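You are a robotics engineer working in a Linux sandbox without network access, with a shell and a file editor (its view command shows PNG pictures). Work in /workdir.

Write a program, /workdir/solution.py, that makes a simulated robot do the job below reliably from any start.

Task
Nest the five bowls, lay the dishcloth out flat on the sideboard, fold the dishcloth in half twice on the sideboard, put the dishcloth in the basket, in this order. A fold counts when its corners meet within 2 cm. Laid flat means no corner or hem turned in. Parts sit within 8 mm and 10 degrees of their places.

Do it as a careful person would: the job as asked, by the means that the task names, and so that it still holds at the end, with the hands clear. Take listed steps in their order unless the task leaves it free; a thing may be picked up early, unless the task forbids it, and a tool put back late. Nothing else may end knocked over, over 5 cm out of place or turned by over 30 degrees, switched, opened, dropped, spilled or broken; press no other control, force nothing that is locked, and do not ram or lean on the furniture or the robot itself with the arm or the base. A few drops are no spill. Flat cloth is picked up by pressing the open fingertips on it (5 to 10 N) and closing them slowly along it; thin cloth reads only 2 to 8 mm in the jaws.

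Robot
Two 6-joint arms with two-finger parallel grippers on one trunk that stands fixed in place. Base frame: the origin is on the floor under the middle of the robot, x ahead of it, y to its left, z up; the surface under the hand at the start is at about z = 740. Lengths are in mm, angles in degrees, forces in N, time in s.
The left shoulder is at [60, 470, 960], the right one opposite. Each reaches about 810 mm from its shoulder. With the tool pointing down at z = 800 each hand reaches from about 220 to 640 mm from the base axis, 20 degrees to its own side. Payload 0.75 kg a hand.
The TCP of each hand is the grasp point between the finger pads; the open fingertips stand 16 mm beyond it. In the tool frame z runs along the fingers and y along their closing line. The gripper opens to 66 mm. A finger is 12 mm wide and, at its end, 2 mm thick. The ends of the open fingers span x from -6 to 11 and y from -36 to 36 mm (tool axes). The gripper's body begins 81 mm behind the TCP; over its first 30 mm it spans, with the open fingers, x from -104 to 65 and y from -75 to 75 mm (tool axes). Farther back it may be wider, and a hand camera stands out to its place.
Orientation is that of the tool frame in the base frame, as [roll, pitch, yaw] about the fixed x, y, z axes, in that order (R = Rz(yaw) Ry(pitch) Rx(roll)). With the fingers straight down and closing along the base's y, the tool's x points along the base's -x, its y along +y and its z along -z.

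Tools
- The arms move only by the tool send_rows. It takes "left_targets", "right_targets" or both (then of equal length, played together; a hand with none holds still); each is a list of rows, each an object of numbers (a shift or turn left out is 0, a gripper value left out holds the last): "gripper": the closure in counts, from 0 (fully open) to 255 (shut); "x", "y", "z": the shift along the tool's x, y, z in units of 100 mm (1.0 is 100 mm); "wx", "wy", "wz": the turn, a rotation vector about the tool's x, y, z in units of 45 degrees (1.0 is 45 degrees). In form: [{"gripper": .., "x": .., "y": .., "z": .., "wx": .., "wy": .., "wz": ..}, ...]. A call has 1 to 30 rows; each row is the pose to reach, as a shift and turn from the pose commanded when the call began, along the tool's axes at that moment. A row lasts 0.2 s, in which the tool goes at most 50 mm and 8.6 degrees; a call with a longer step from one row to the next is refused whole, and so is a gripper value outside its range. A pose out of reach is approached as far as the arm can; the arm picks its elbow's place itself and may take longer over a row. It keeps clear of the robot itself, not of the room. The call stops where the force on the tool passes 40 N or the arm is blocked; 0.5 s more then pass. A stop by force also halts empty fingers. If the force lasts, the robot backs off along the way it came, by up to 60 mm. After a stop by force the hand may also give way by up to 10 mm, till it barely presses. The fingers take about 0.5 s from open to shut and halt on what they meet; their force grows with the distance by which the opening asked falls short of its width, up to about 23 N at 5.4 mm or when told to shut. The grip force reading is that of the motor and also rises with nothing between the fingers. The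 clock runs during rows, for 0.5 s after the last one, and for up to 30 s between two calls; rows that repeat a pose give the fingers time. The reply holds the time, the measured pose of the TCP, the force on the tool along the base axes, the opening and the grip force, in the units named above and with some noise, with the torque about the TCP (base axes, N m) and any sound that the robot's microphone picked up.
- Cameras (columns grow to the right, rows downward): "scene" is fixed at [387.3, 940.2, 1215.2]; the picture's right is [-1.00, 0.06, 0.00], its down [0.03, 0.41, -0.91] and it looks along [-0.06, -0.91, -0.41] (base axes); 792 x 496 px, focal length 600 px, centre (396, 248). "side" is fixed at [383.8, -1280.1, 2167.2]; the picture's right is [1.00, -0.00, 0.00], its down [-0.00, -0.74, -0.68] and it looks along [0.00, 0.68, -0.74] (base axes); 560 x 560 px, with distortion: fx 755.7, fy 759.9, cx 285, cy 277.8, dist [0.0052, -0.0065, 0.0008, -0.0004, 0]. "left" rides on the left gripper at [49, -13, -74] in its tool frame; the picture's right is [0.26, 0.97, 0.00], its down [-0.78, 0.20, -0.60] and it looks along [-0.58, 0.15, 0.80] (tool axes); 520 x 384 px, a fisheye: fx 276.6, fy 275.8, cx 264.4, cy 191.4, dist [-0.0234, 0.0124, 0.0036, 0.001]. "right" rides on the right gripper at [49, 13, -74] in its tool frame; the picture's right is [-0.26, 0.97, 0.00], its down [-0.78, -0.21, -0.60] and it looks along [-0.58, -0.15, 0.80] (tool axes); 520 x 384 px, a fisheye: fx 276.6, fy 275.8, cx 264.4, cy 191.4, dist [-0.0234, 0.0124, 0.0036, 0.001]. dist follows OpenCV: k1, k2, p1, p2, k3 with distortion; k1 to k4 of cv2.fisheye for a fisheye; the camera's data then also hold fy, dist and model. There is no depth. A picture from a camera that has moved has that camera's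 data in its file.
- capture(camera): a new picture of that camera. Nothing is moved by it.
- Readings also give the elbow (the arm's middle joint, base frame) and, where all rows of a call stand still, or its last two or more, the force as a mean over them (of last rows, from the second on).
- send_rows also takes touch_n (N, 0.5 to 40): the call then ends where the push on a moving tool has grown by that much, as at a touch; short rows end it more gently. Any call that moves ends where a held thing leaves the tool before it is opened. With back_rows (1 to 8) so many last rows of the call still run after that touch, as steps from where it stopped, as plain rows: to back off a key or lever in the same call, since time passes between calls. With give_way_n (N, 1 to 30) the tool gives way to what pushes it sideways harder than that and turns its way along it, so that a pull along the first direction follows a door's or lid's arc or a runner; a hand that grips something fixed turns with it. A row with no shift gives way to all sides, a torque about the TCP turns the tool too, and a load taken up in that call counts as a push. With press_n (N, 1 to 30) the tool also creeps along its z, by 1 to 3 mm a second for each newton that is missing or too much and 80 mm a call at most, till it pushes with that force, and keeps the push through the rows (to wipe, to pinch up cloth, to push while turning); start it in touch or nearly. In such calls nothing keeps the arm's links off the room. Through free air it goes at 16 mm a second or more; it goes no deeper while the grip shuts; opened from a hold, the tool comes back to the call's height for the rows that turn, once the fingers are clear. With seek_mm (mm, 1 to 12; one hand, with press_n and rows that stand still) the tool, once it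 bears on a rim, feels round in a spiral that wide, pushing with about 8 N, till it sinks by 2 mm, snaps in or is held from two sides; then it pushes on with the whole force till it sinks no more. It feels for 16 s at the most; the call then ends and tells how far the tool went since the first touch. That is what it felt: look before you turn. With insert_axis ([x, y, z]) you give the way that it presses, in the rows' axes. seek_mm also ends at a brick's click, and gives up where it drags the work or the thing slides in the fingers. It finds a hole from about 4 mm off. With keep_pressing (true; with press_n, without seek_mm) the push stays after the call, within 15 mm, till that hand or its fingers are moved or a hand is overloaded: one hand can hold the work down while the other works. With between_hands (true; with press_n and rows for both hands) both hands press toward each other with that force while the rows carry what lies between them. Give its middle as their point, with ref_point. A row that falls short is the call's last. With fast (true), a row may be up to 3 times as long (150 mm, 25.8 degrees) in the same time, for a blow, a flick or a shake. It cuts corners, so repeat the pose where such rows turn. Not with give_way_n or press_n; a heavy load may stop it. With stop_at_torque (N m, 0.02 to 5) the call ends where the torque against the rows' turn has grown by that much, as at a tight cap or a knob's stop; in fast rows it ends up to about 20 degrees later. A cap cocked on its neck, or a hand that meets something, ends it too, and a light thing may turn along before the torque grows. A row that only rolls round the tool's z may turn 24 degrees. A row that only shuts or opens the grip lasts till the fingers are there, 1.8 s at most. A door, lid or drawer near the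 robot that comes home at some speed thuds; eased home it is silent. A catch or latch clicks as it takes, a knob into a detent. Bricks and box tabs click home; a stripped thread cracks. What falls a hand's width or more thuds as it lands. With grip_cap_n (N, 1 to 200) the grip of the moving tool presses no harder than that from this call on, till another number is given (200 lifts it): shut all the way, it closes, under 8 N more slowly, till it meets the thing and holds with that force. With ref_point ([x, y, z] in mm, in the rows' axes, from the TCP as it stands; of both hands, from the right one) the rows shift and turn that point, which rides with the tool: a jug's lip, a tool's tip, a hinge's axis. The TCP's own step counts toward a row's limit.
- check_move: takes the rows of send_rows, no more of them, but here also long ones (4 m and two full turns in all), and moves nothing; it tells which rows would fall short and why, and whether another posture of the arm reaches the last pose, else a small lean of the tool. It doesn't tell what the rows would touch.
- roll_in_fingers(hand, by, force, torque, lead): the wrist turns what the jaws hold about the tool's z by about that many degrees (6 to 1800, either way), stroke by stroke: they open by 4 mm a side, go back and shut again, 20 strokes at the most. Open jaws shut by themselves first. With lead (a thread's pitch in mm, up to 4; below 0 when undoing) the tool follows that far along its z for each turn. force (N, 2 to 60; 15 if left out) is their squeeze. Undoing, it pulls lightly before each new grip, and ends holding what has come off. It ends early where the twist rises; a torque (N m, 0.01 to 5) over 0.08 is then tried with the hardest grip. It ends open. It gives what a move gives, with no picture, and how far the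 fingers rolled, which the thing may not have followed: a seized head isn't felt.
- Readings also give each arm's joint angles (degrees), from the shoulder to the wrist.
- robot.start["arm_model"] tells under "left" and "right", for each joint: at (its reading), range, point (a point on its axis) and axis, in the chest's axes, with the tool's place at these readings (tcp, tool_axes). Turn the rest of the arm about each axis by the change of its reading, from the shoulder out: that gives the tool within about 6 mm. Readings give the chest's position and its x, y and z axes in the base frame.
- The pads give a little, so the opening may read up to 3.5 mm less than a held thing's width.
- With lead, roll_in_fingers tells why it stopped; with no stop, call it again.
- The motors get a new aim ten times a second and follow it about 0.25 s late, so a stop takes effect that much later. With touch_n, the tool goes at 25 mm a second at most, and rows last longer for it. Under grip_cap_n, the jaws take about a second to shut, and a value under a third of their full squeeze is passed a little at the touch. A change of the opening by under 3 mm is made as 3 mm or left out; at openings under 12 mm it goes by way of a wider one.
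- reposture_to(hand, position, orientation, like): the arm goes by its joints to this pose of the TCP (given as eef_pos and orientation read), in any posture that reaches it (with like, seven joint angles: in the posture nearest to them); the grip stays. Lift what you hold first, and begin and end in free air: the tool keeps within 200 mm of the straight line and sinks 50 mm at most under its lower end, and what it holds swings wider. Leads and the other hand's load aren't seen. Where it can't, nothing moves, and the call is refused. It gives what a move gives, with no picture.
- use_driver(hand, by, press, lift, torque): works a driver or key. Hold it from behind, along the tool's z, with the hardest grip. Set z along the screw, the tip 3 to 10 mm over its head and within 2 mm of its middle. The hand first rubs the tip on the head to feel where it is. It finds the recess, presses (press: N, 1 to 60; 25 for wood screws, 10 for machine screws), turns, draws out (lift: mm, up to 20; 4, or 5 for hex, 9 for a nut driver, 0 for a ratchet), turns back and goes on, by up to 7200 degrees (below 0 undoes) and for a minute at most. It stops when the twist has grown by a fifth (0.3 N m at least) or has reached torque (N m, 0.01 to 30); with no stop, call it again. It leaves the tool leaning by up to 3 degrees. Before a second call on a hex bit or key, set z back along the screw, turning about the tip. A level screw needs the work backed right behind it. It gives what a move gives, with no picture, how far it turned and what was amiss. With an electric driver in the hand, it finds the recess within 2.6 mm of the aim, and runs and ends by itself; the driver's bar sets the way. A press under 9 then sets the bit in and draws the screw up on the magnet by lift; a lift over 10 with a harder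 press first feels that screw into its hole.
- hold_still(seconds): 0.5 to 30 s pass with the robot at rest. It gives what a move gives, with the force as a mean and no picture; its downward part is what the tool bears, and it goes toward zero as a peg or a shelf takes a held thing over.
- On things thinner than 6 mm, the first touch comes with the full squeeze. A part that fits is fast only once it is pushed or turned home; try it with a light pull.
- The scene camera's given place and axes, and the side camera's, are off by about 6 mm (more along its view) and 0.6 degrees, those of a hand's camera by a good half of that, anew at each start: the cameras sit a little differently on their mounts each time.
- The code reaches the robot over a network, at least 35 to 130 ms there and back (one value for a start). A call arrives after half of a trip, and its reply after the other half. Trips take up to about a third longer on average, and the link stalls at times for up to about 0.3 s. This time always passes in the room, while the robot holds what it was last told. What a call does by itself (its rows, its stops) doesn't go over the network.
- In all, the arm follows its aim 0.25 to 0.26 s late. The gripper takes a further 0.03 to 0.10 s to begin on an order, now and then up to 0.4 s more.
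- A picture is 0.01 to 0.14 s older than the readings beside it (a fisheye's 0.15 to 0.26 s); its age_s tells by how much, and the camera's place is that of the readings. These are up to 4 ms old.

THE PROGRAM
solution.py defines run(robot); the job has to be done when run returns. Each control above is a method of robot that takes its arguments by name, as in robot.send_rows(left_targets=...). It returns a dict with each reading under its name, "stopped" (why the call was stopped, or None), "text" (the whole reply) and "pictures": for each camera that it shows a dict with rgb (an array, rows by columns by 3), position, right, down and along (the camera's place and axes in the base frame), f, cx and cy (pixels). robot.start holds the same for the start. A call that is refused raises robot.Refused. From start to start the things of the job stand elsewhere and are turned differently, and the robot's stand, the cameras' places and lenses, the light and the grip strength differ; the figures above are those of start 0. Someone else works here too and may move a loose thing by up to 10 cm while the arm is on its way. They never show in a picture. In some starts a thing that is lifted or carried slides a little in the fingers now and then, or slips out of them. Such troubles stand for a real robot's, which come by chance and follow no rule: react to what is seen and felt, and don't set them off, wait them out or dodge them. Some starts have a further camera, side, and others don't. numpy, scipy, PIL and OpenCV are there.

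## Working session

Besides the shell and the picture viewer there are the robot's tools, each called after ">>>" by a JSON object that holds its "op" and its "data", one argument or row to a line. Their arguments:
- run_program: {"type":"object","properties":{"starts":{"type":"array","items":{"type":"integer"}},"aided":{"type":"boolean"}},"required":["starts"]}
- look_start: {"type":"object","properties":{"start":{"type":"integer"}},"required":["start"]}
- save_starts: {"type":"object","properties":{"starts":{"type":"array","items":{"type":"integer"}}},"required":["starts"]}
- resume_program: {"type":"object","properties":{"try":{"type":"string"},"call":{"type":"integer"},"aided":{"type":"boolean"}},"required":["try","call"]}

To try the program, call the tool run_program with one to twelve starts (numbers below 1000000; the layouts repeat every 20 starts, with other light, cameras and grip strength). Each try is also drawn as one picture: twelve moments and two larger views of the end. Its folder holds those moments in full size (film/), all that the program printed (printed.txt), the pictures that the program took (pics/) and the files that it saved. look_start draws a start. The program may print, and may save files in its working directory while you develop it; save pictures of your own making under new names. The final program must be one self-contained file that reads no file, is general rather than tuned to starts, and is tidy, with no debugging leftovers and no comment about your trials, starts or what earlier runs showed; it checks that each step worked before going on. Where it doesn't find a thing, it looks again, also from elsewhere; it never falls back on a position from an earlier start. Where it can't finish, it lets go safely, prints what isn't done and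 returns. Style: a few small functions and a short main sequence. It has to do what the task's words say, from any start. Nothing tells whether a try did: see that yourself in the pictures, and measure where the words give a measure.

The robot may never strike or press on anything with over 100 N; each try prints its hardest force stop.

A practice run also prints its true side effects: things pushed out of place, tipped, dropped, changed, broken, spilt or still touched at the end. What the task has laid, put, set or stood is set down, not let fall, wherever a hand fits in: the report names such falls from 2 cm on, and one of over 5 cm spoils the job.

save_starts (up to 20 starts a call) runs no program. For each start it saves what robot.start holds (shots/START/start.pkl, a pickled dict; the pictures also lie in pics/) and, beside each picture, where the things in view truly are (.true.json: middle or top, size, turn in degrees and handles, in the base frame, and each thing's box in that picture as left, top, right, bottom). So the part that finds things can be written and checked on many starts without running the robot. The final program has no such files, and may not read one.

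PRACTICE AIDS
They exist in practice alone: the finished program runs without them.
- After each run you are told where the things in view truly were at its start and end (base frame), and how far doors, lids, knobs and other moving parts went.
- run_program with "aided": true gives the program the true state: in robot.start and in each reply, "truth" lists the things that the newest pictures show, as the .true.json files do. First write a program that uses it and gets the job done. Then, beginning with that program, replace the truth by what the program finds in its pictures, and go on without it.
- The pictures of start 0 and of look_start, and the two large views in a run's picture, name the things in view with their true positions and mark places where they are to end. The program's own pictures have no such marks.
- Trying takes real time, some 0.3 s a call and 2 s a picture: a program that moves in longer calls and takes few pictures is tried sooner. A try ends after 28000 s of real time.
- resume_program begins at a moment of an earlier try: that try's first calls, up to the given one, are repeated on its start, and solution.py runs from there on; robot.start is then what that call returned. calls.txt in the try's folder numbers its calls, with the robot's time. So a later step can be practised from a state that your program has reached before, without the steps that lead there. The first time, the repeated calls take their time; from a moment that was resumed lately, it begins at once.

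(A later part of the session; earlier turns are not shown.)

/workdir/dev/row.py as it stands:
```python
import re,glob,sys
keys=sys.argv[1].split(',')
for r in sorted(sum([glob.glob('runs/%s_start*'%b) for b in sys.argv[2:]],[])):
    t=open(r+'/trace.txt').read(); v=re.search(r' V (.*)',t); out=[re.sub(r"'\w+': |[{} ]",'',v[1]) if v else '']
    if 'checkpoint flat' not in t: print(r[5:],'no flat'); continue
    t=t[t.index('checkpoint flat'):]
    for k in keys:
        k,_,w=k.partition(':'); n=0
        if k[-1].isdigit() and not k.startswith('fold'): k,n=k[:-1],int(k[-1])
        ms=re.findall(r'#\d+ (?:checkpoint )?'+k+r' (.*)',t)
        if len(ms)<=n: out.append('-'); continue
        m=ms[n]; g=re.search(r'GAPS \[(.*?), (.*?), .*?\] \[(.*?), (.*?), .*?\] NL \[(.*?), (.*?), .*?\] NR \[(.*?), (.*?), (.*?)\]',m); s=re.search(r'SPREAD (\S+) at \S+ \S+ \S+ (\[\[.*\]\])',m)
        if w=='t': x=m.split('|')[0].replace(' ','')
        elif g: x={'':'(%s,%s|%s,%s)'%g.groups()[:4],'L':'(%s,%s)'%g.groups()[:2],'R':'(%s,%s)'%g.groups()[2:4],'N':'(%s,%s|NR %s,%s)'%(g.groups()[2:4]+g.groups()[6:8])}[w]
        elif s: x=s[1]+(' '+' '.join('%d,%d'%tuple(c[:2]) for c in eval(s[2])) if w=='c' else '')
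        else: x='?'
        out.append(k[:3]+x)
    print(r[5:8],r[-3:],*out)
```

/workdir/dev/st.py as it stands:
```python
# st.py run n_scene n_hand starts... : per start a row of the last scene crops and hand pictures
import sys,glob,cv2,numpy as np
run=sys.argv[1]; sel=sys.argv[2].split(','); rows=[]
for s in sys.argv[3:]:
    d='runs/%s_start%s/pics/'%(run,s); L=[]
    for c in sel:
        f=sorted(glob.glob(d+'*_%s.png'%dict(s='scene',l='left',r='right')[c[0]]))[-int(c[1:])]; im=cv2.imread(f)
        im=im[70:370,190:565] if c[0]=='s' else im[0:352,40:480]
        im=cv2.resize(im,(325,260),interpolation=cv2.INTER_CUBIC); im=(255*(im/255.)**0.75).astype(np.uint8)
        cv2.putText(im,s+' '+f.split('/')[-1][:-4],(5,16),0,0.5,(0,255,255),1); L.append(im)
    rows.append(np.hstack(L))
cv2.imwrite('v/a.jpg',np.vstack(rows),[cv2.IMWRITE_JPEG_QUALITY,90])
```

```bash
cd /workdir; python3 dev/row.py fold1,in:t,way:t,way1:t,mid:t,way2:t,way3:t,turn:N,out:c 098 2>&1| sed 's/in2\.[0-9]\[[^]]*\]/in/; s/\]\[[0-9]*,[0-9]*,[0-9]*\]/]/g' | sort -k3,3 | cut -c1-250;  python3 dev/st.py 098 s2,s1,l1 148 140 143 147 146
```

```text
098 140 0 fol(-1,-2|1,1) in[[10.3,24.2],[9.4,20.3]] way[12,-14,3] way[8,-30,0] mid[28,-57,0] way[32,-45,0] way[24,-50,0] tur(22,-48|NR 411,131) out52.2 -1,12 -15,12 16,-30 1,7
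098 144 0 fol(3,0|5,3) in[[-10.2,25.5],[-9.8,24.3]] way[15,-21,4] way[24,-34,0] mid[36,-58,0] way[39,-63,0] way[34,-71,0] tur(35,-39|NR 387,106) out47.6 2,-4 -22,20 14,-11 6,-6
098 148 0 fol(42,-12|-4,-10) in1.9[-1.40.9-5.8][[-48.2,-19.5],[14.3,22.4]] way[108,-29,0] way[151,-7,0] mid[153,-7,0] way[152,-17,0] way[184,-13,0] tur? out?
098 141 1 fol(0,-5|2,-1) in[[13.0,29.8],[8.9,26.9]] way[22,-13,2] way[31,-8,0] mid[37,-10,0] way[34,-10,0] way[27,-12,0] tur(32,-9|NR 403,94) out37.7 8,14 -24,-6 9,-19 8,11
098 145 1 fol(0,-3|1,-1) in[[-14.5,28.0],[-15.4,23.3]] way[24,-12,1] way[32,-3,0] mid[41,-4,0] way[71,-49,0] way[68,-38,0] tur(69,-27|NR 372,93) out75.3 10,18 -46,0 24,-26 12,8
098 149 1 fol(3,-3|0,1) in[[14.8,27.9],[14.4,25.6]] way[16,-15,0] way[16,0,0] mid[19,-1,0] way[22,-12,0] way[23,-9,0] tur(24,-5|NR 425,115) out33.0 8,4 -21,0 2,-4 12,0
098 142 2 fol(0,-3|1,0) in[[17.5,28.9],[12.5,26.5]] way[18,-3,2] way[15,-22,4] mid[19,-34,0] way[31,-27,0] way[31,-28,-2] tur(34,-21|NR 461,96) out45.7 -2,14 -12,-2 22,-20 -9,9
098 146 2 fol(1,-1|1,0) in[[-16.6,31.4],[-17.0,26.9]] way[33,-16,-1] way[42,-23,-1] mid[-2,-11,-2] way[-3,-13,0] way[-4,-11,-1] tur(-1,-9|NR 476,68) out35.2 -12,10 10,-2 12,-12 -10,5
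098 150 2 fol(1,-4|1,-1) in[[16.6,26.9],[14.4,22.5]] way[21,-11,-2] way[17,-7,-1] mid[13,-4,-2] way[14,-9,-2] way[16,-11,-2] tur(23,-7|NR 446,86) out36.5 5,18 -17,-11 5,-15 8,8
098 143 3 fol(2,-2|1,0) in[[-4.9,30.9],[-6.6,25.9]] way[11,-25,1] way[7,-3,0] mid[9,1,0] way[8,5,0] way[19,-4,0] tur(19,-11|NR 448,100) out21.1 -2,4 -7,4 11,-8 -1,0
098 147 3 fol(3,-5|1,-3) in[[4.4,25.2],[5.4,19.6]] way[16,-25,2] way[36,-71,0] mid[38,-53,0] way[33,-39,0] way[33,-30,0] tur(19,-8|NR 407,114) out24.4 2,5 -15,2 7,-6 6,-1
098 151 3 fol(0,-2|1,0) in[[0.6,28.5],[-0.3,24.6]] way[9,-29,-1] way[7,2,0] mid[8,4,0] way[9,8,0] way[13,8,5] tur(-8,18|NR 442,96) out17.7 -4,4 8,-8 -2,6 -2,-2
```

View /workdir/v/a.jpg

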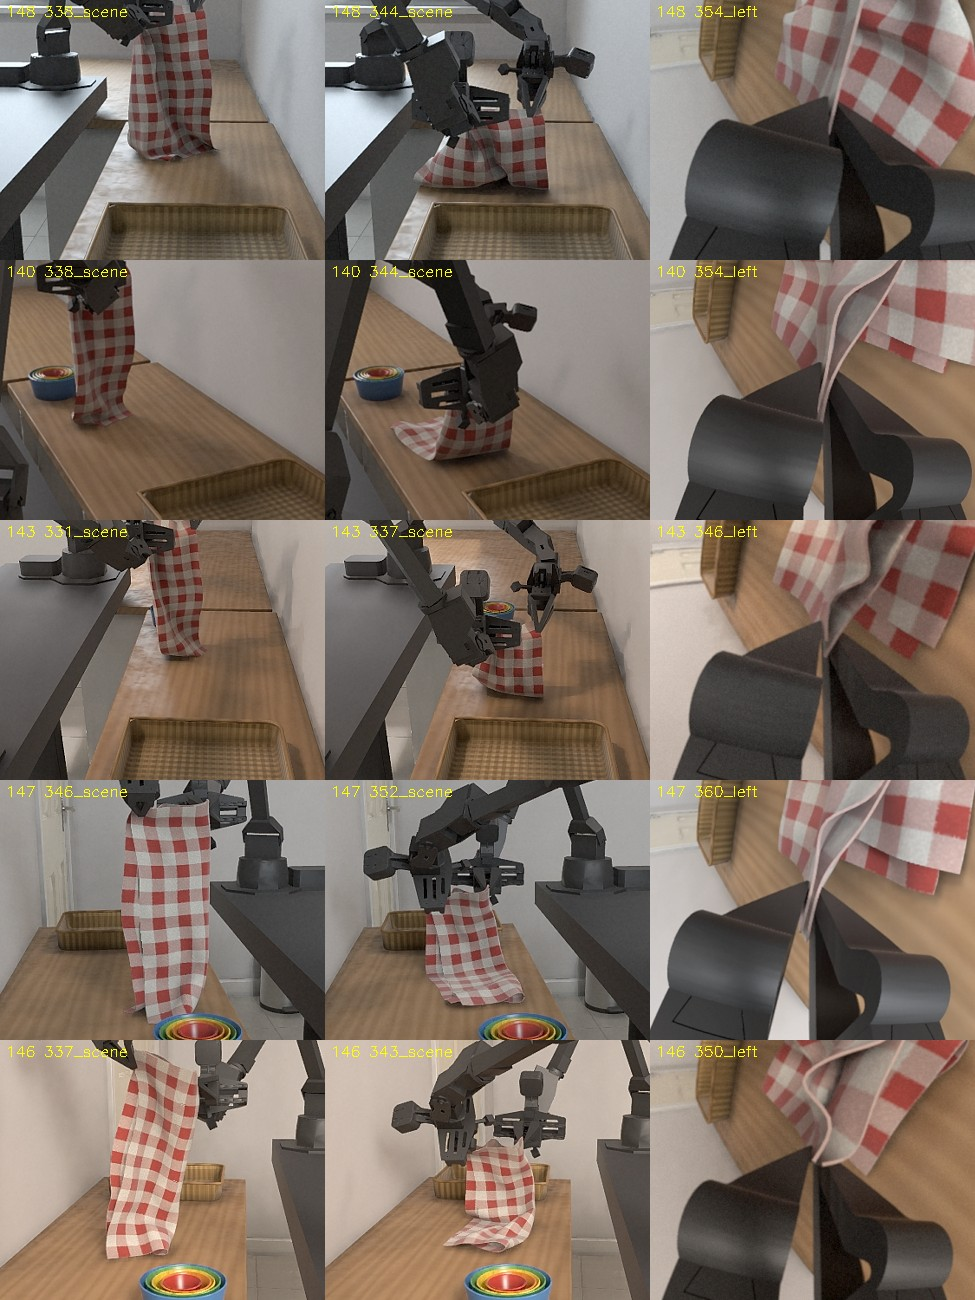

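```bash
cd /workdir
for r in 098_start148 097_start135 098_start147; do echo $r; sed -n '/checkpoint flat/,/checkpoint fold1/p' runs/$r/trace.txt | cut -c1-210; done; for r in 098_start141 098_start146 097_start128 097_start131 097_start132; do echo $r; tail -4 runs/$r/trace.txt | cut -c1-200; done
```

```text
098_start148
319 #218 checkpoint flat | [[279, 182, 744], [282, -175, 741], [556, -176, 741], [556, 183, 741]] top 744 open 1.00
323 #220 hem right 24.5 [-0.4  0.   0. ] | [[279, 182, 744], [282, -175, 741], [556, -176, 741], [556, 183, 741]] top 744 open 1.00
327 #222 hem left 16.5 [0.8 0.  0. ] | [[279, 182, 744], [282, -175, 741], [556, -176, 741], [556, 183, 741]] top 744 open 1.00
338 #232 press [([3.3, 1.2, 1.3], 8.2, 0.12), ([2.9, 0.1, 0.6], 8.7, -0.04)]
346 #233 closed [(2.2, 31.8, 11.5), (6.8, 4.5, 10.4)]
347 #234 eased [(2.2, 30.9, -0.6, 3.8), (1.9, 30.9, -2.9, 4.5)]
347 #234 tight [(2.2, 30.9), (1.9, 30.9)]
358 #241 hang | GAPS [17, -8, -19] [19, -3, 9] NL [494, 140, 784] NR [498, -218, 758] top 896 open 0.15
369 #249 checkpoint fold1 | GAPS [42, -12, 0] [-4, -10, 0] NL [430, 145, 741] NR [475, -213, 741] top 764 open 0.53
097_start135
329 #222 checkpoint flat | [[285, 183, 744], [286, -173, 741], [560, -174, 741], [562, 184, 741]] top 744 open 1.00
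333 #224 hem right 25.5 [-0.5 -0.   0. ] | [[285, 183, 744], [286, -173, 741], [560, -174, 741], [562, 184, 741]] top 744 open 1.00
338 #226 hem left 16.5 [ 1.3 -0.   0. ] | [[285, 183, 744], [286, -173, 741], [560, -174, 741], [562, 184, 741]] top 744 open 1.00
348 #235 press [([-1.8, 0.1, 0.3], 10.8, 0.08), ([2.0, -0.8, 0.8], 7.8, 0.08)]
355 #236 closed [(6.8, 3.7, 10.2), (6.2, 4.6, 10.7)]
357 #237 eased [(2.1, 25.5, -3.8, 1.3), (2.3, 25.8, -1.6, 2.3)]
357 #237 tight [(2.1, 25.5), (2.3, 25.8)]
367 #243 hang | GAPS [14, 5, 1] [10, -3, 4] NL [498, 128, 762] NR [497, -222, 760] top 894 open 0.16
378 #251 checkpoint fold1 | GAPS [11, -2, 0] [2, -7, 1] NL [468, 134, 741] NR [474, -221, 741] top 766 open 0.54
098_start147
318 #229 checkpoint flat | [[277, 182, 743], [279, -173, 741], [554, -175, 741], [555, 183, 741]] top 743 open 1.00
322 #231 hem right 23.5 [-0.8  0.   0. ] | [[277, 182, 743], [279, -173, 741], [554, -175, 741], [555, 183, 741]] top 743 open 1.00
326 #233 hem left 17.5 [1.8 0.  0. ] | [[277, 182, 743], [279, -173, 741], [554, -175, 741], [555, 183, 741]] top 743 open 1.00
332 #238 press [([0.9, -0.7, 0.2], 9.7, 0.0), ([-0.3, 1.8, -0.5], 13.5, -0.07)]
334 #239 closed [(2.4, 30.4, 8.9), (2.2, 28.9, 11.4)]
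342 #244 hang | GAPS [10, -1, 4] [17, -2, 4] NL [503, 129, 763] NR [492, -227, 762] top 898 open 0.10
352 #252 checkpoint fold1 | GAPS [3, -5, 1] [1, -3, 1] NL [465, 132, 741] NR [466, -227, 741] top 758 open 0.52
098_start141
464 #329 pinned [3. 5. 7.] | SPREAD 40.2 at [432, 92, 756] [[6, 3, 14], [-20, 8, -14], [12, -6, -14], [4, -4, 16]] top 778 open 0.23
469 #331 out | SPREAD 37.7 at [434, 107, 742] [[8, 14, 0], [-24, -6, 0], [9, -19, 0], [8, 11, 2]] top 777 open 0.25
471 #332 !! send_rows stopped in row 4 (right hand): the held thing left the tool; the commanded pose is now the measured one
471 #332 UNFINISHED an arm was stopped on its way
098_start146
466 #337 basket (array([ 444., -362.,  740.]), 0)
469 #339 OUTLINE [408.   5.] [185. 150.] 88 23020 | SPREAD 32.4 at [464, 76, 748] [[-10, 10, 4], [10, -3, -6], [10, -13, -7], [-10, 5, 9]] top 805 open 0.25
480 #345 scooped 0.0 [1.9 2.1 2.4] | SPREAD 32.4 at [464, 78, 747] [[-10, 10, 3], [10, -3, -5], [10, -13, -6], [-10, 6, 8]] top 806 open 0.26
480 #345 UNFINISHED the fingers did not catch the dishcloth
097_start128
505 #349 basket (array([ 440., -358.,  740.]), 0)
508 #351 OUTLINE [417. -26.] [209. 159.] 2 24719 | GAPS [0, -33, 7] [6, -6, -2] NL [506, 16, 754] NR [430, 54, 743] top 785 open 0.27
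526 #364 !! send_rows stopped in row 7 (right hand): the force on the tool passed its limit at 40 N (the readings are from after the stop); the commanded pose is now the measured one
526 #364 UNFINISHED an arm was stopped on its way
097_start131
475 #336 !! send_rows stopped in row 4 (right hand): the held thing left the tool; the commanded pose is now the measured one
475 #336 UNFINISHED an arm was stopped on its way
476 #337 !! send_rows stopped in row 1 (right hand): the held thing left the tool; the commanded pose is now the measured one
484 #339 !! send_rows stopped in row 1 (right hand): the held thing left the tool; the commanded pose is now the measured one
097_start132
434 #311 !! send_rows left hand out of reach, approached as far as the arm can: row 1 (row 1: joint 2 at its end (1 is at the shoulder); short by 8.0 mm and 0.0 degrees)
435 #312 !! send_rows left hand out of reach, approached as far as the arm can: row 1 (row 1: joint 2 at its end (1 is at the shoulder); short by 9.0 mm and 1.0 degrees)
435 #312 UNFINISHED an arm was stopped on its way
436 #313 !! send_rows left hand out of reach, approached as far as the arm can: row 1 (row 1: joint 2 at its end (1 is at the shoulder); short by 6.0 mm and 0.0 degrees)
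```

```bash
cd /workdir && ls && wc -l src/*.py && cat src/6_cloth.py
```

```text
__pycache__
dev
old
pics
runs
shots
solution.py
src
src_070
src_088
src_091
src_096
start0
v
  315 src/1_core.py
   63 src/2_ways.py
  292 src/3_view.py
  196 src/4_bowls.py
  130 src/5_cloth_view.py
  321 src/6_cloth.py
   27 src/7_main.py
 1344 total
# ---------------------------------------------------------------- laying the cloth flat

FLAT = at((420, 5))                           # middle of the cloth when it lies spread
OUTWARD = (135, -135, -45, 45)                # to its corners: near left, near right, far right, far left


def touching(point, yaw, lean, heading):
    """Pose in which the lower edge of the leaning fingertips is at the point's height."""
    return point + UP * 5.5 * np.sin(np.radians(abs(lean))), pointing(yaw, lean, heading)


def draw(body, corners):
    """Press a fingertip on each of the corners {index: place} and slide it to where it belongs."""
    starts, ends = {}, {}
    for index, corner in corners.items():
        arm, out = body.left if OUTWARD[index] > 0 else body.right, level(OUTWARD[index])
        goal = FLAT + np.sign(out) * (BREADTH / 2, LENGTH / 2, 0) + 3 * out
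        start, end = (at(point - 24 * out, 2) for point in (corner, goal))
        farthest = max(start, end, key=lambda point: apart(point, arm.points[0]))
        away = bearing(farthest - arm.points[0])
        lean = next((lean for lean in (0, 10, 20, 30) if arm.ease(touching(farthest, away, lean, away)) > 14), 35)
        starts[arm], ends[arm] = touching(start, away, lean, away), touching(end, away, lean, away)
        travel(body, arm, shifted(starts[arm], 45 * UP), clearance=55, width=12, rest=0)
    body.go(raised(starts, 14), speed=80, tolerance=1.5)
    body.go(raised(starts, 2), speed=40, rest=0)
    body.go(raised(starts, 0), press=6)
    body.go(raised(ends, 0), press=6, speed=40, rest=2)
    body.go(raised(ends, 70), speed=70, rest=0)


def raised(poses, height):
    """Routes that take the hands to so high over their poses."""
    return {arm: [shifted(pose, height * UP)] for arm, pose in poses.items()}


def lies_flat(corners, plans):
    """Whether the cloth is as long, broad and large as it can be, and where it was drawn to."""
    sides = [apart(corners[i], corners[(i + 1) % 4]) for i in range(4)]
    area = np.any([plan.cloth for plan in plans], axis=0).sum() / (LENGTH * BREADTH)
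    diagonals = [apart(corners[i], corners[i + 2]) for i in range(2)]
    trace("flat?", np.round(sides), np.round(diagonals), round(area, 3), truly(body=None))
    return (min(np.array(sides) - 2 * (LENGTH, BREADTH)) > -11 and area > 0.91
            and min(diagonals) > np.hypot(LENGTH, BREADTH) - 12 and apart(np.mean(corners, axis=0), FLAT) < 20)


def lay_flat(body):
    """Draw the corners out, singly and then against each other, till the cloth lies flat; its corners."""
    plan = find_cloth(body)
    corners = [plan.corner(heading) for heading in OUTWARD]
    for count, indices in enumerate([(2,), (3,), (0,)] + [(3, 1), (2, 0)] * 5):
        if count >= 6:
            corners, plans = map(list, zip(*[see_corner(body, *each) for each in zip(OUTWARD, corners)]))
            if lies_flat(corners, plans + [find_cloth(body)]):
                return corners
        else:
            for index in indices:
                corners[index], _ = see_corner(body, OUTWARD[index], corners[index])
        draw(body, {index: corners[index] for index in indices})
        trace("drawn", indices, truly(body))
        for index in indices:
            corners[index] = FLAT + np.sign(level(OUTWARD[index])) * (BREADTH / 2, LENGTH / 2, 0)
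    raise Unfinished("the dishcloth would not lie flat")


# ---------------------------------------------------------------- pinching it up

def roll_of(axes):
    """By how many degrees the fingers' closing line is off level."""
    return np.degrees(np.arcsin(axes[2, 1]))


def press_level(body, poses, force, free):
    """Bear down with a force beyond the free loads, rolling each hand till both its fingertips bear."""
    goals, push = dict(poses), dict.fromkeys(poses, 0.6 * force)
    for _ in range(6):
        commands = {}
        for arm, goal in goals.items():
            commands[arm], arm.aim, arm.lead = arm.commands_along([goal] * 2, push[arm])
        body.send(commands)
        rolls = {arm: roll_of(arm.pose[1]) for arm in poses}
        lacks = {arm: force - (arm.load - free[arm]) for arm in poses}
        if max(map(abs, rolls.values())) < 0.3 and max(lacks.values()) < 1:
            break
        for arm, (tip, axes) in goals.items():
            if abs(rolls[arm]) >= 0.3:
                goals[arm] = tip, turn(-rolls[arm] * unit(np.cross(axes[:, 1], UP))) @ axes
            push[arm] += 0.7 * max(lacks[arm], 0)
    trace("press", [((arm.pose[0] - poses[arm][0]).round(1).tolist(), round(arm.load - free[arm], 1), round(rolls[arm], 2)) for arm in poses])


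def check_hold(arms):
    if not all(arm.holding for arm in arms):
        raise Mishap("the fingers did not catch the dishcloth")


def pinch(body, poses, force):
    """Press the open fingertips on flat cloth and close them along it."""
    arms = list(poses)
    body.go(raised(poses, 14), speed=80, tolerance=1.2)
    body.go(raised(poses, 4), speed=30)
    free = {arm: arm.load for arm in arms}
    for _ in range(3):
        press_level(body, poses, force, free)
        widths = [width for width in (33, 25, 16, 8) if width < min(arm.width for arm in arms) - 4] + [0]
        if body.send({arm: [arm.command] * len(widths) for arm in arms}, widths):
            break
    trace("closed", [(arm.width, arm.squeeze, round(arm.load - free[arm], 1)) for arm in arms])
    if min(arm.squeeze for arm in arms) < 8:
        body.move(raised(poses, 3), rest=3)
        trace("eased", [(arm.width, arm.squeeze, round(arm.load - free[arm], 1), round(arm.pose[0][2] - poses[arm][0][2], 1)) for arm in arms])
        body.tighten(arms)
        trace("tight", [(arm.width, arm.squeeze) for arm in arms])
    check_hold(arms)


def scoop(body, arm, pose, opening=44, back=0):
    """Close on a crease from its side, the lower fingertip staying down on the sideboard."""
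    def opened(width, height=0):
        return shifted(pose, (height + abs(pose[1][2, 1]) * width / 2) * UP)

    travel(body, arm, shifted(opened(opening, 40), back), clearance=70, width=opening, rest=0)
    body.go({arm: [shifted(opened(opening, 12), back)]}, speed=60, tolerance=1.2)
    if np.any(back):
        body.go({arm: [shifted(opened(opening), back)]}, speed=30, tolerance=1.5)
    body.go({arm: [opened(opening)]}, speed=30, tolerance=1.5)
    widths = np.linspace(opening, 0, 7)[1:]
    commands, arm.aim, arm.lead = arm.commands_along([opened(width) for width in widths], 0)
    body.send({arm: commands}, list(widths))
    body.tighten([arm])
    trace("scooped", arm.width, (arm.pose[0] - pose[0]).round(1), truly(body))
    check_hold([arm])


def release(body, arms):
    """Open the fingers a little and draw them back along themselves."""
    body.fingers(arms, 18)
    body.go({arm: [shifted(arm.goal, -55 * arm.goal[1][:, 2])] for arm in arms}, speed=60, rest=0)


# ---------------------------------------------------------------- the first fold

SKEW = 7                                      # of the pinch, so that the halves hang without a lateral offset
STRIP = at((352, -50))                        # where the hands lay down the first crease


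def hem_grip(body, arm, near, far):
    """Hover over the middle of the hem between two corners; the pose for pinching it there."""
    along = bearing(far - near)
    inward = along - 90 * arm.side
    middle = (near + far) / 2 + 19 * level(inward)
    travel(body, arm, shifted(touching(middle, inward - SKEW, 8, inward - SKEW), 45 * UP), 60, width=41, rest=2)
    view = body.look(arm)
    hem, border = Plan(view, body).edge(middle, inward + 180), nearest_border(view, middle, along)
    trace("hem", arm.name, round(apart(hem, middle), 1), None if border is None else (border - middle).round(1), truly(body))
    if abs(apart(hem, middle) - 19) > 14:
        raise Mishap("the dishcloth is no longer where it was laid")
    spot = (middle if border is None else border) + (19 - apart(hem, middle)) * level(inward)
    return touching(at(spot, 2), inward - SKEW, 8, inward - SKEW)


def fold_once(body, corners):
    """Lift the cloth by the middles of its short hems, so that it hangs in half, and lay it down."""
    poses = {body.right: hem_grip(body, body.right, corners[1], corners[2]),
             body.left: hem_grip(body, body.left, corners[0], corners[3])}
    pinch(body, poses, 8)
    left, right = (poses[arm][0] for arm in body.arms)

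    def station(middle, height, roll):
        return {arm: (at(middle + [0, arm.side * (apart(left, right) / 2 + 1.5), 0], height),
                      turn([0, -roll, 0]) @ pointing(-90 * arm.side, 8, -90 * arm.side)) for arm in body.arms}

    carry(body, [station((left + right) / 2, 150, 0), station(STRIP + [150, 0, 0], 145, 10)], tolerance=2.5)
    body.robot.hold_still(seconds=1)
    trace("hang", truly(body))
    way = [station(STRIP + [ahead, 0, 0], height, roll) for ahead, height, roll in (
        (145, 130, 12), (115, 110, 15), (62, 68, 25), (36, 44, 30), (18, 24, 32), (0, 10, 32))]
    carry(body, way, speed=60)
    release(body, body.arms)


# ---------------------------------------------------------------- the second fold

ASIDE = at((400, 330), 170), pointing()       # where the left hand waits
INSET = np.array([15.0, 19.0, 0.0])           # from the left fingertips to the corner that they hold


def crease_hold(point, lean=25, roll=25):
    """Right hand on the first crease: its tips swung along it by lean, and toward the hems by roll."""
    return point, turn([lean, 0, 0]) @ turn([0, -roll, 0]) @ pointing(90)


def corner_hold(point, dip=38, slope=0):
    """Left hand at the strip's end, closing from above and below on a hem that slopes up to the crease."""
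    return point, turn([0, slope, 0]) @ pointing(0, 90 - dip, -90)


def take_crease(body):
    """Take the strip by the left end of its crease; that spot, and the corner across from it."""
    left, right = body.arms
    middle = check_fold(find_cloth(body), (BREADTH / 2, LENGTH))[0]
    plan = Plan(overlook(body, left, middle + [-35, LENGTH / 2 - 10, 0], 200), body)
    end, corner = plan.edge(middle + [-20, LENGTH / 2 - 50, 0], 90), plan.corner(45)
    spot = at(Plan(plan.view, body, 14).edge(end - [0, 18, 0], 180) + [12, 0, 0], 5)
    trace("crease", end.round(1), spot.round(1), truly(body), corner.round())
    travel(body, left, ASIDE, rest=0)
    scoop(body, right, crease_hold(spot))
    checkpoint(body, "crease", spot, corner)
    return spot, corner


def take_corner(body, spot, corner):
    """Raise the crease's end, pass a finger under the end hem and take it at the corner; the span."""
    left, right = body.arms
    lifts = [{right: crease_hold(at(spot + [x, y, 0], height), lean, roll)} for x, y, height, lean, roll in (
        (6, -4, 35, 27, 15), (14, -8, 55, 30, 5), (24, -14, 75, 32, -3), (38, -20, 95, 34, -3), (48, -25, 108, 36, -3))]

    def under(back, depth, height, width=60):
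        point, axes = corner_hold(at(corner - [back, depth, 0], height), 44, 30)
        return point + axes[:, 1] * np.sign(axes[2, 1]) * width / 2, axes

    carry(body, lifts, speed=60, tolerance=1.5)
    trace("raised", truly(body))
    travel(body, left, under(V['entry'], -22, 25), clearance=75, width=60, rest=0)
    body.go({left: [under(V['entry'], -10, 10)]}, speed=40, tolerance=1.5)
    body.go({left: [under(V['entry'], 20, 8)]}, speed=40, tolerance=1.5)
    trace("under", (left.pose[0] - left.goal[0]).round(1), truly(body))
    carry(body, lifts[-2:1:-1], speed=50)
    body.go({left: [under(28, 20, 8)]}, speed=30, tolerance=1.5)
    trace("traced", truly(body))
    body.look(left)
    widths = np.linspace(60, 0, 9)[1:]
    grip = under(16, 26, 28, 0)
    commands, left.aim, left.lead = left.commands_along([between(left.goal, grip, 1 - width / 60) for width in widths], 0)
    body.send({left: commands}, list(widths))
    body.tighten([left])
    axes = left.pose[1]
    trace("in", left.width, (left.pose[0] - grip[0]).round(1), ((true_corners()[[0, 3]] - left.pose[0]) @ -axes[:, [0, 2]]).round(1).tolist(), truly(body))
    body.look(left)
    check_hold([left])
    top, span = right.goal[0], np.linalg.norm(left.pose[0] - right.pose[0]) + 2
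    way = unit(left.pose[0] - right.pose[0])

    def station(share):
        point = top + share * (at((350, 112), 125) - top)
        return {right: crease_hold(point, 32 + 18 * share, 6 * share - 3),
                left: corner_hold(point + span * unit(way + share * (unit([span, -3, -8]) - way)), 44 - 6 * share, 30 * (1 - share))}

    carry(body, [station(share) for share in (1 / 3, 2 / 3, 1)], speed=60)
    trace("spread", round(span), truly(body))
    return span


def base_corner(body):
    """Corner and heading of the half that lies on the sideboard, as the left hand sees them under it."""
    plan = Plan(body.look(body.left), body)
    corner = plan.corner(45)
    near = plan.points[np.linalg.norm(plan.points - corner[:2], axis=1) < 65]
    return corner, (cv2.minAreaRect(near.astype(np.float32))[2] + 45) % 90 - 45


def lay_over(body, span):
    """Hang the strip, lay its lower half down and bring the held end back over it; the quarter's middle."""
    left, right = body.arms

    def station(y, height, lean, dip=38, roll=3, x=350 + span, heading=0):
        spin, point = turn(heading * UP), at((x, y), height)
        return {right: (point + spin @ [-span, 3, 8], spin @ crease_hold(point, lean, roll)[1]),
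                left: (point, spin @ corner_hold(point, dip)[1])}

    flip(body, station)
    trace("turn", left.pose[0].round(), truly(body))
    carry(body, [station(152 * np.sin(np.radians(angle)) - 74, 135 * np.cos(np.radians(angle)) + 12, lean, roll=roll)
                 for angle, lean, roll in ((15, 68, 0), (35, 52, -3), (55, 38, 0), (67, 32, 6))], speed=60, tolerance=1.5)
    base, heading = base_corner(body)
    trace("hover", base.round(), round(heading), (true_corners()[[1, 2]] - base)[:, :2].round().tolist(), truly(body))
    x, y, _ = base - turn(heading * UP) @ INSET
    carry(body, [station(y - 2, 35, 26, 38, 12, x, heading)], speed=50, tolerance=1.5)
    carry(body, [station(y, 14, 25, 38, 15, x, heading)], speed=40, tolerance=1.5)
    trace("low", left.pose[0].round(), truly(body))
    release(body, [right])
    trace("rfree", truly(body))
    pin = at(base - (48, 55, 0), 7), pointing(0, 35, 80)
    travel(body, right, shifted(pin, [0, -15, 45]), clearance=60, width=OPEN, rest=2)
    body.look(right)
    body.go({right: [shifted(pin, 14 * UP)]}, speed=60, width=3, rest=2, tolerance=2)
    body.go({right: [pin]}, speed=30, press=3, rest=2)
    trace("pinned", (right.pose[0] - pin[0]).round(), truly(body))
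    body.go({left: [shifted(left.goal, 3 * UP)]}, width=10, rest=3)
    body.go({left: [shifted(left.goal, [0, back, up]) for back, up in ((22, 2), (40, 20), (50, 70))]}, speed=40)
    trace("out", truly(body))
    body.go({right: [shifted(pin, 60 * UP)]}, speed=50)
    travel(body, left, ASIDE, rest=0)
    return at(base - [BREADTH / 4, LENGTH / 4, 0])


# ---------------------------------------------------------------- putting it in the basket

def put_in_basket(body, point):
    """Take the quarter near a point by its crease and draw it over the basket's rim."""
    arm = body.right
    basket, turned = find_basket(body)
    plan = Plan(overlook(body, arm, point + [10, 25, 0], 280), body, 5)
    middle, heading = check_fold(plan, (BREADTH / 2, LENGTH / 2))
    crease = Plan(plan.view, body, 14).edge(middle, heading - 90)
    spot, entry = at(crease + V['deep'] * level(heading + 90), V['low']), basket + 150 * level(turned + 90)

    def hold(point, height, heading, lean):
        return at(point, height), pointing(heading, lean, heading + 90)

    scoop(body, arm, hold(spot, V['low'], heading, V['lean']), V['open'], V['back'] * level(heading - 90))
    way = [hold(crease, 25, heading, 35), hold((spot + entry) / 2 + [12, 0, 0], 50, turned, 35)]
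    way += [hold(basket + ahead * level(turned - 90) + [aside, 0, 0], height, turned, lean)
            for ahead, aside, height, lean in ((-150, 8, 78, 30), (-70, 5, 78, 30), (0, 0, 68, 22),
                                               (48, 0, 38, 8), (77, 0, 14, 0))]
    carry(body, [{arm: pose} for pose in way[:-1]], speed=50, tolerance=3)
    trace("rim", truly(body))
    carry(body, [{arm: way[-1]}], speed=50)
    release(body, [arm])
    middle = check_fold(Plan(overlook(body, arm, basket - [20, 10, 0], 280), body, 12), (BREADTH / 2, LENGTH / 2))[0]
    if apart(middle, basket) > 35:
        raise Unfinished("the dishcloth is not wholly in the basket")
```

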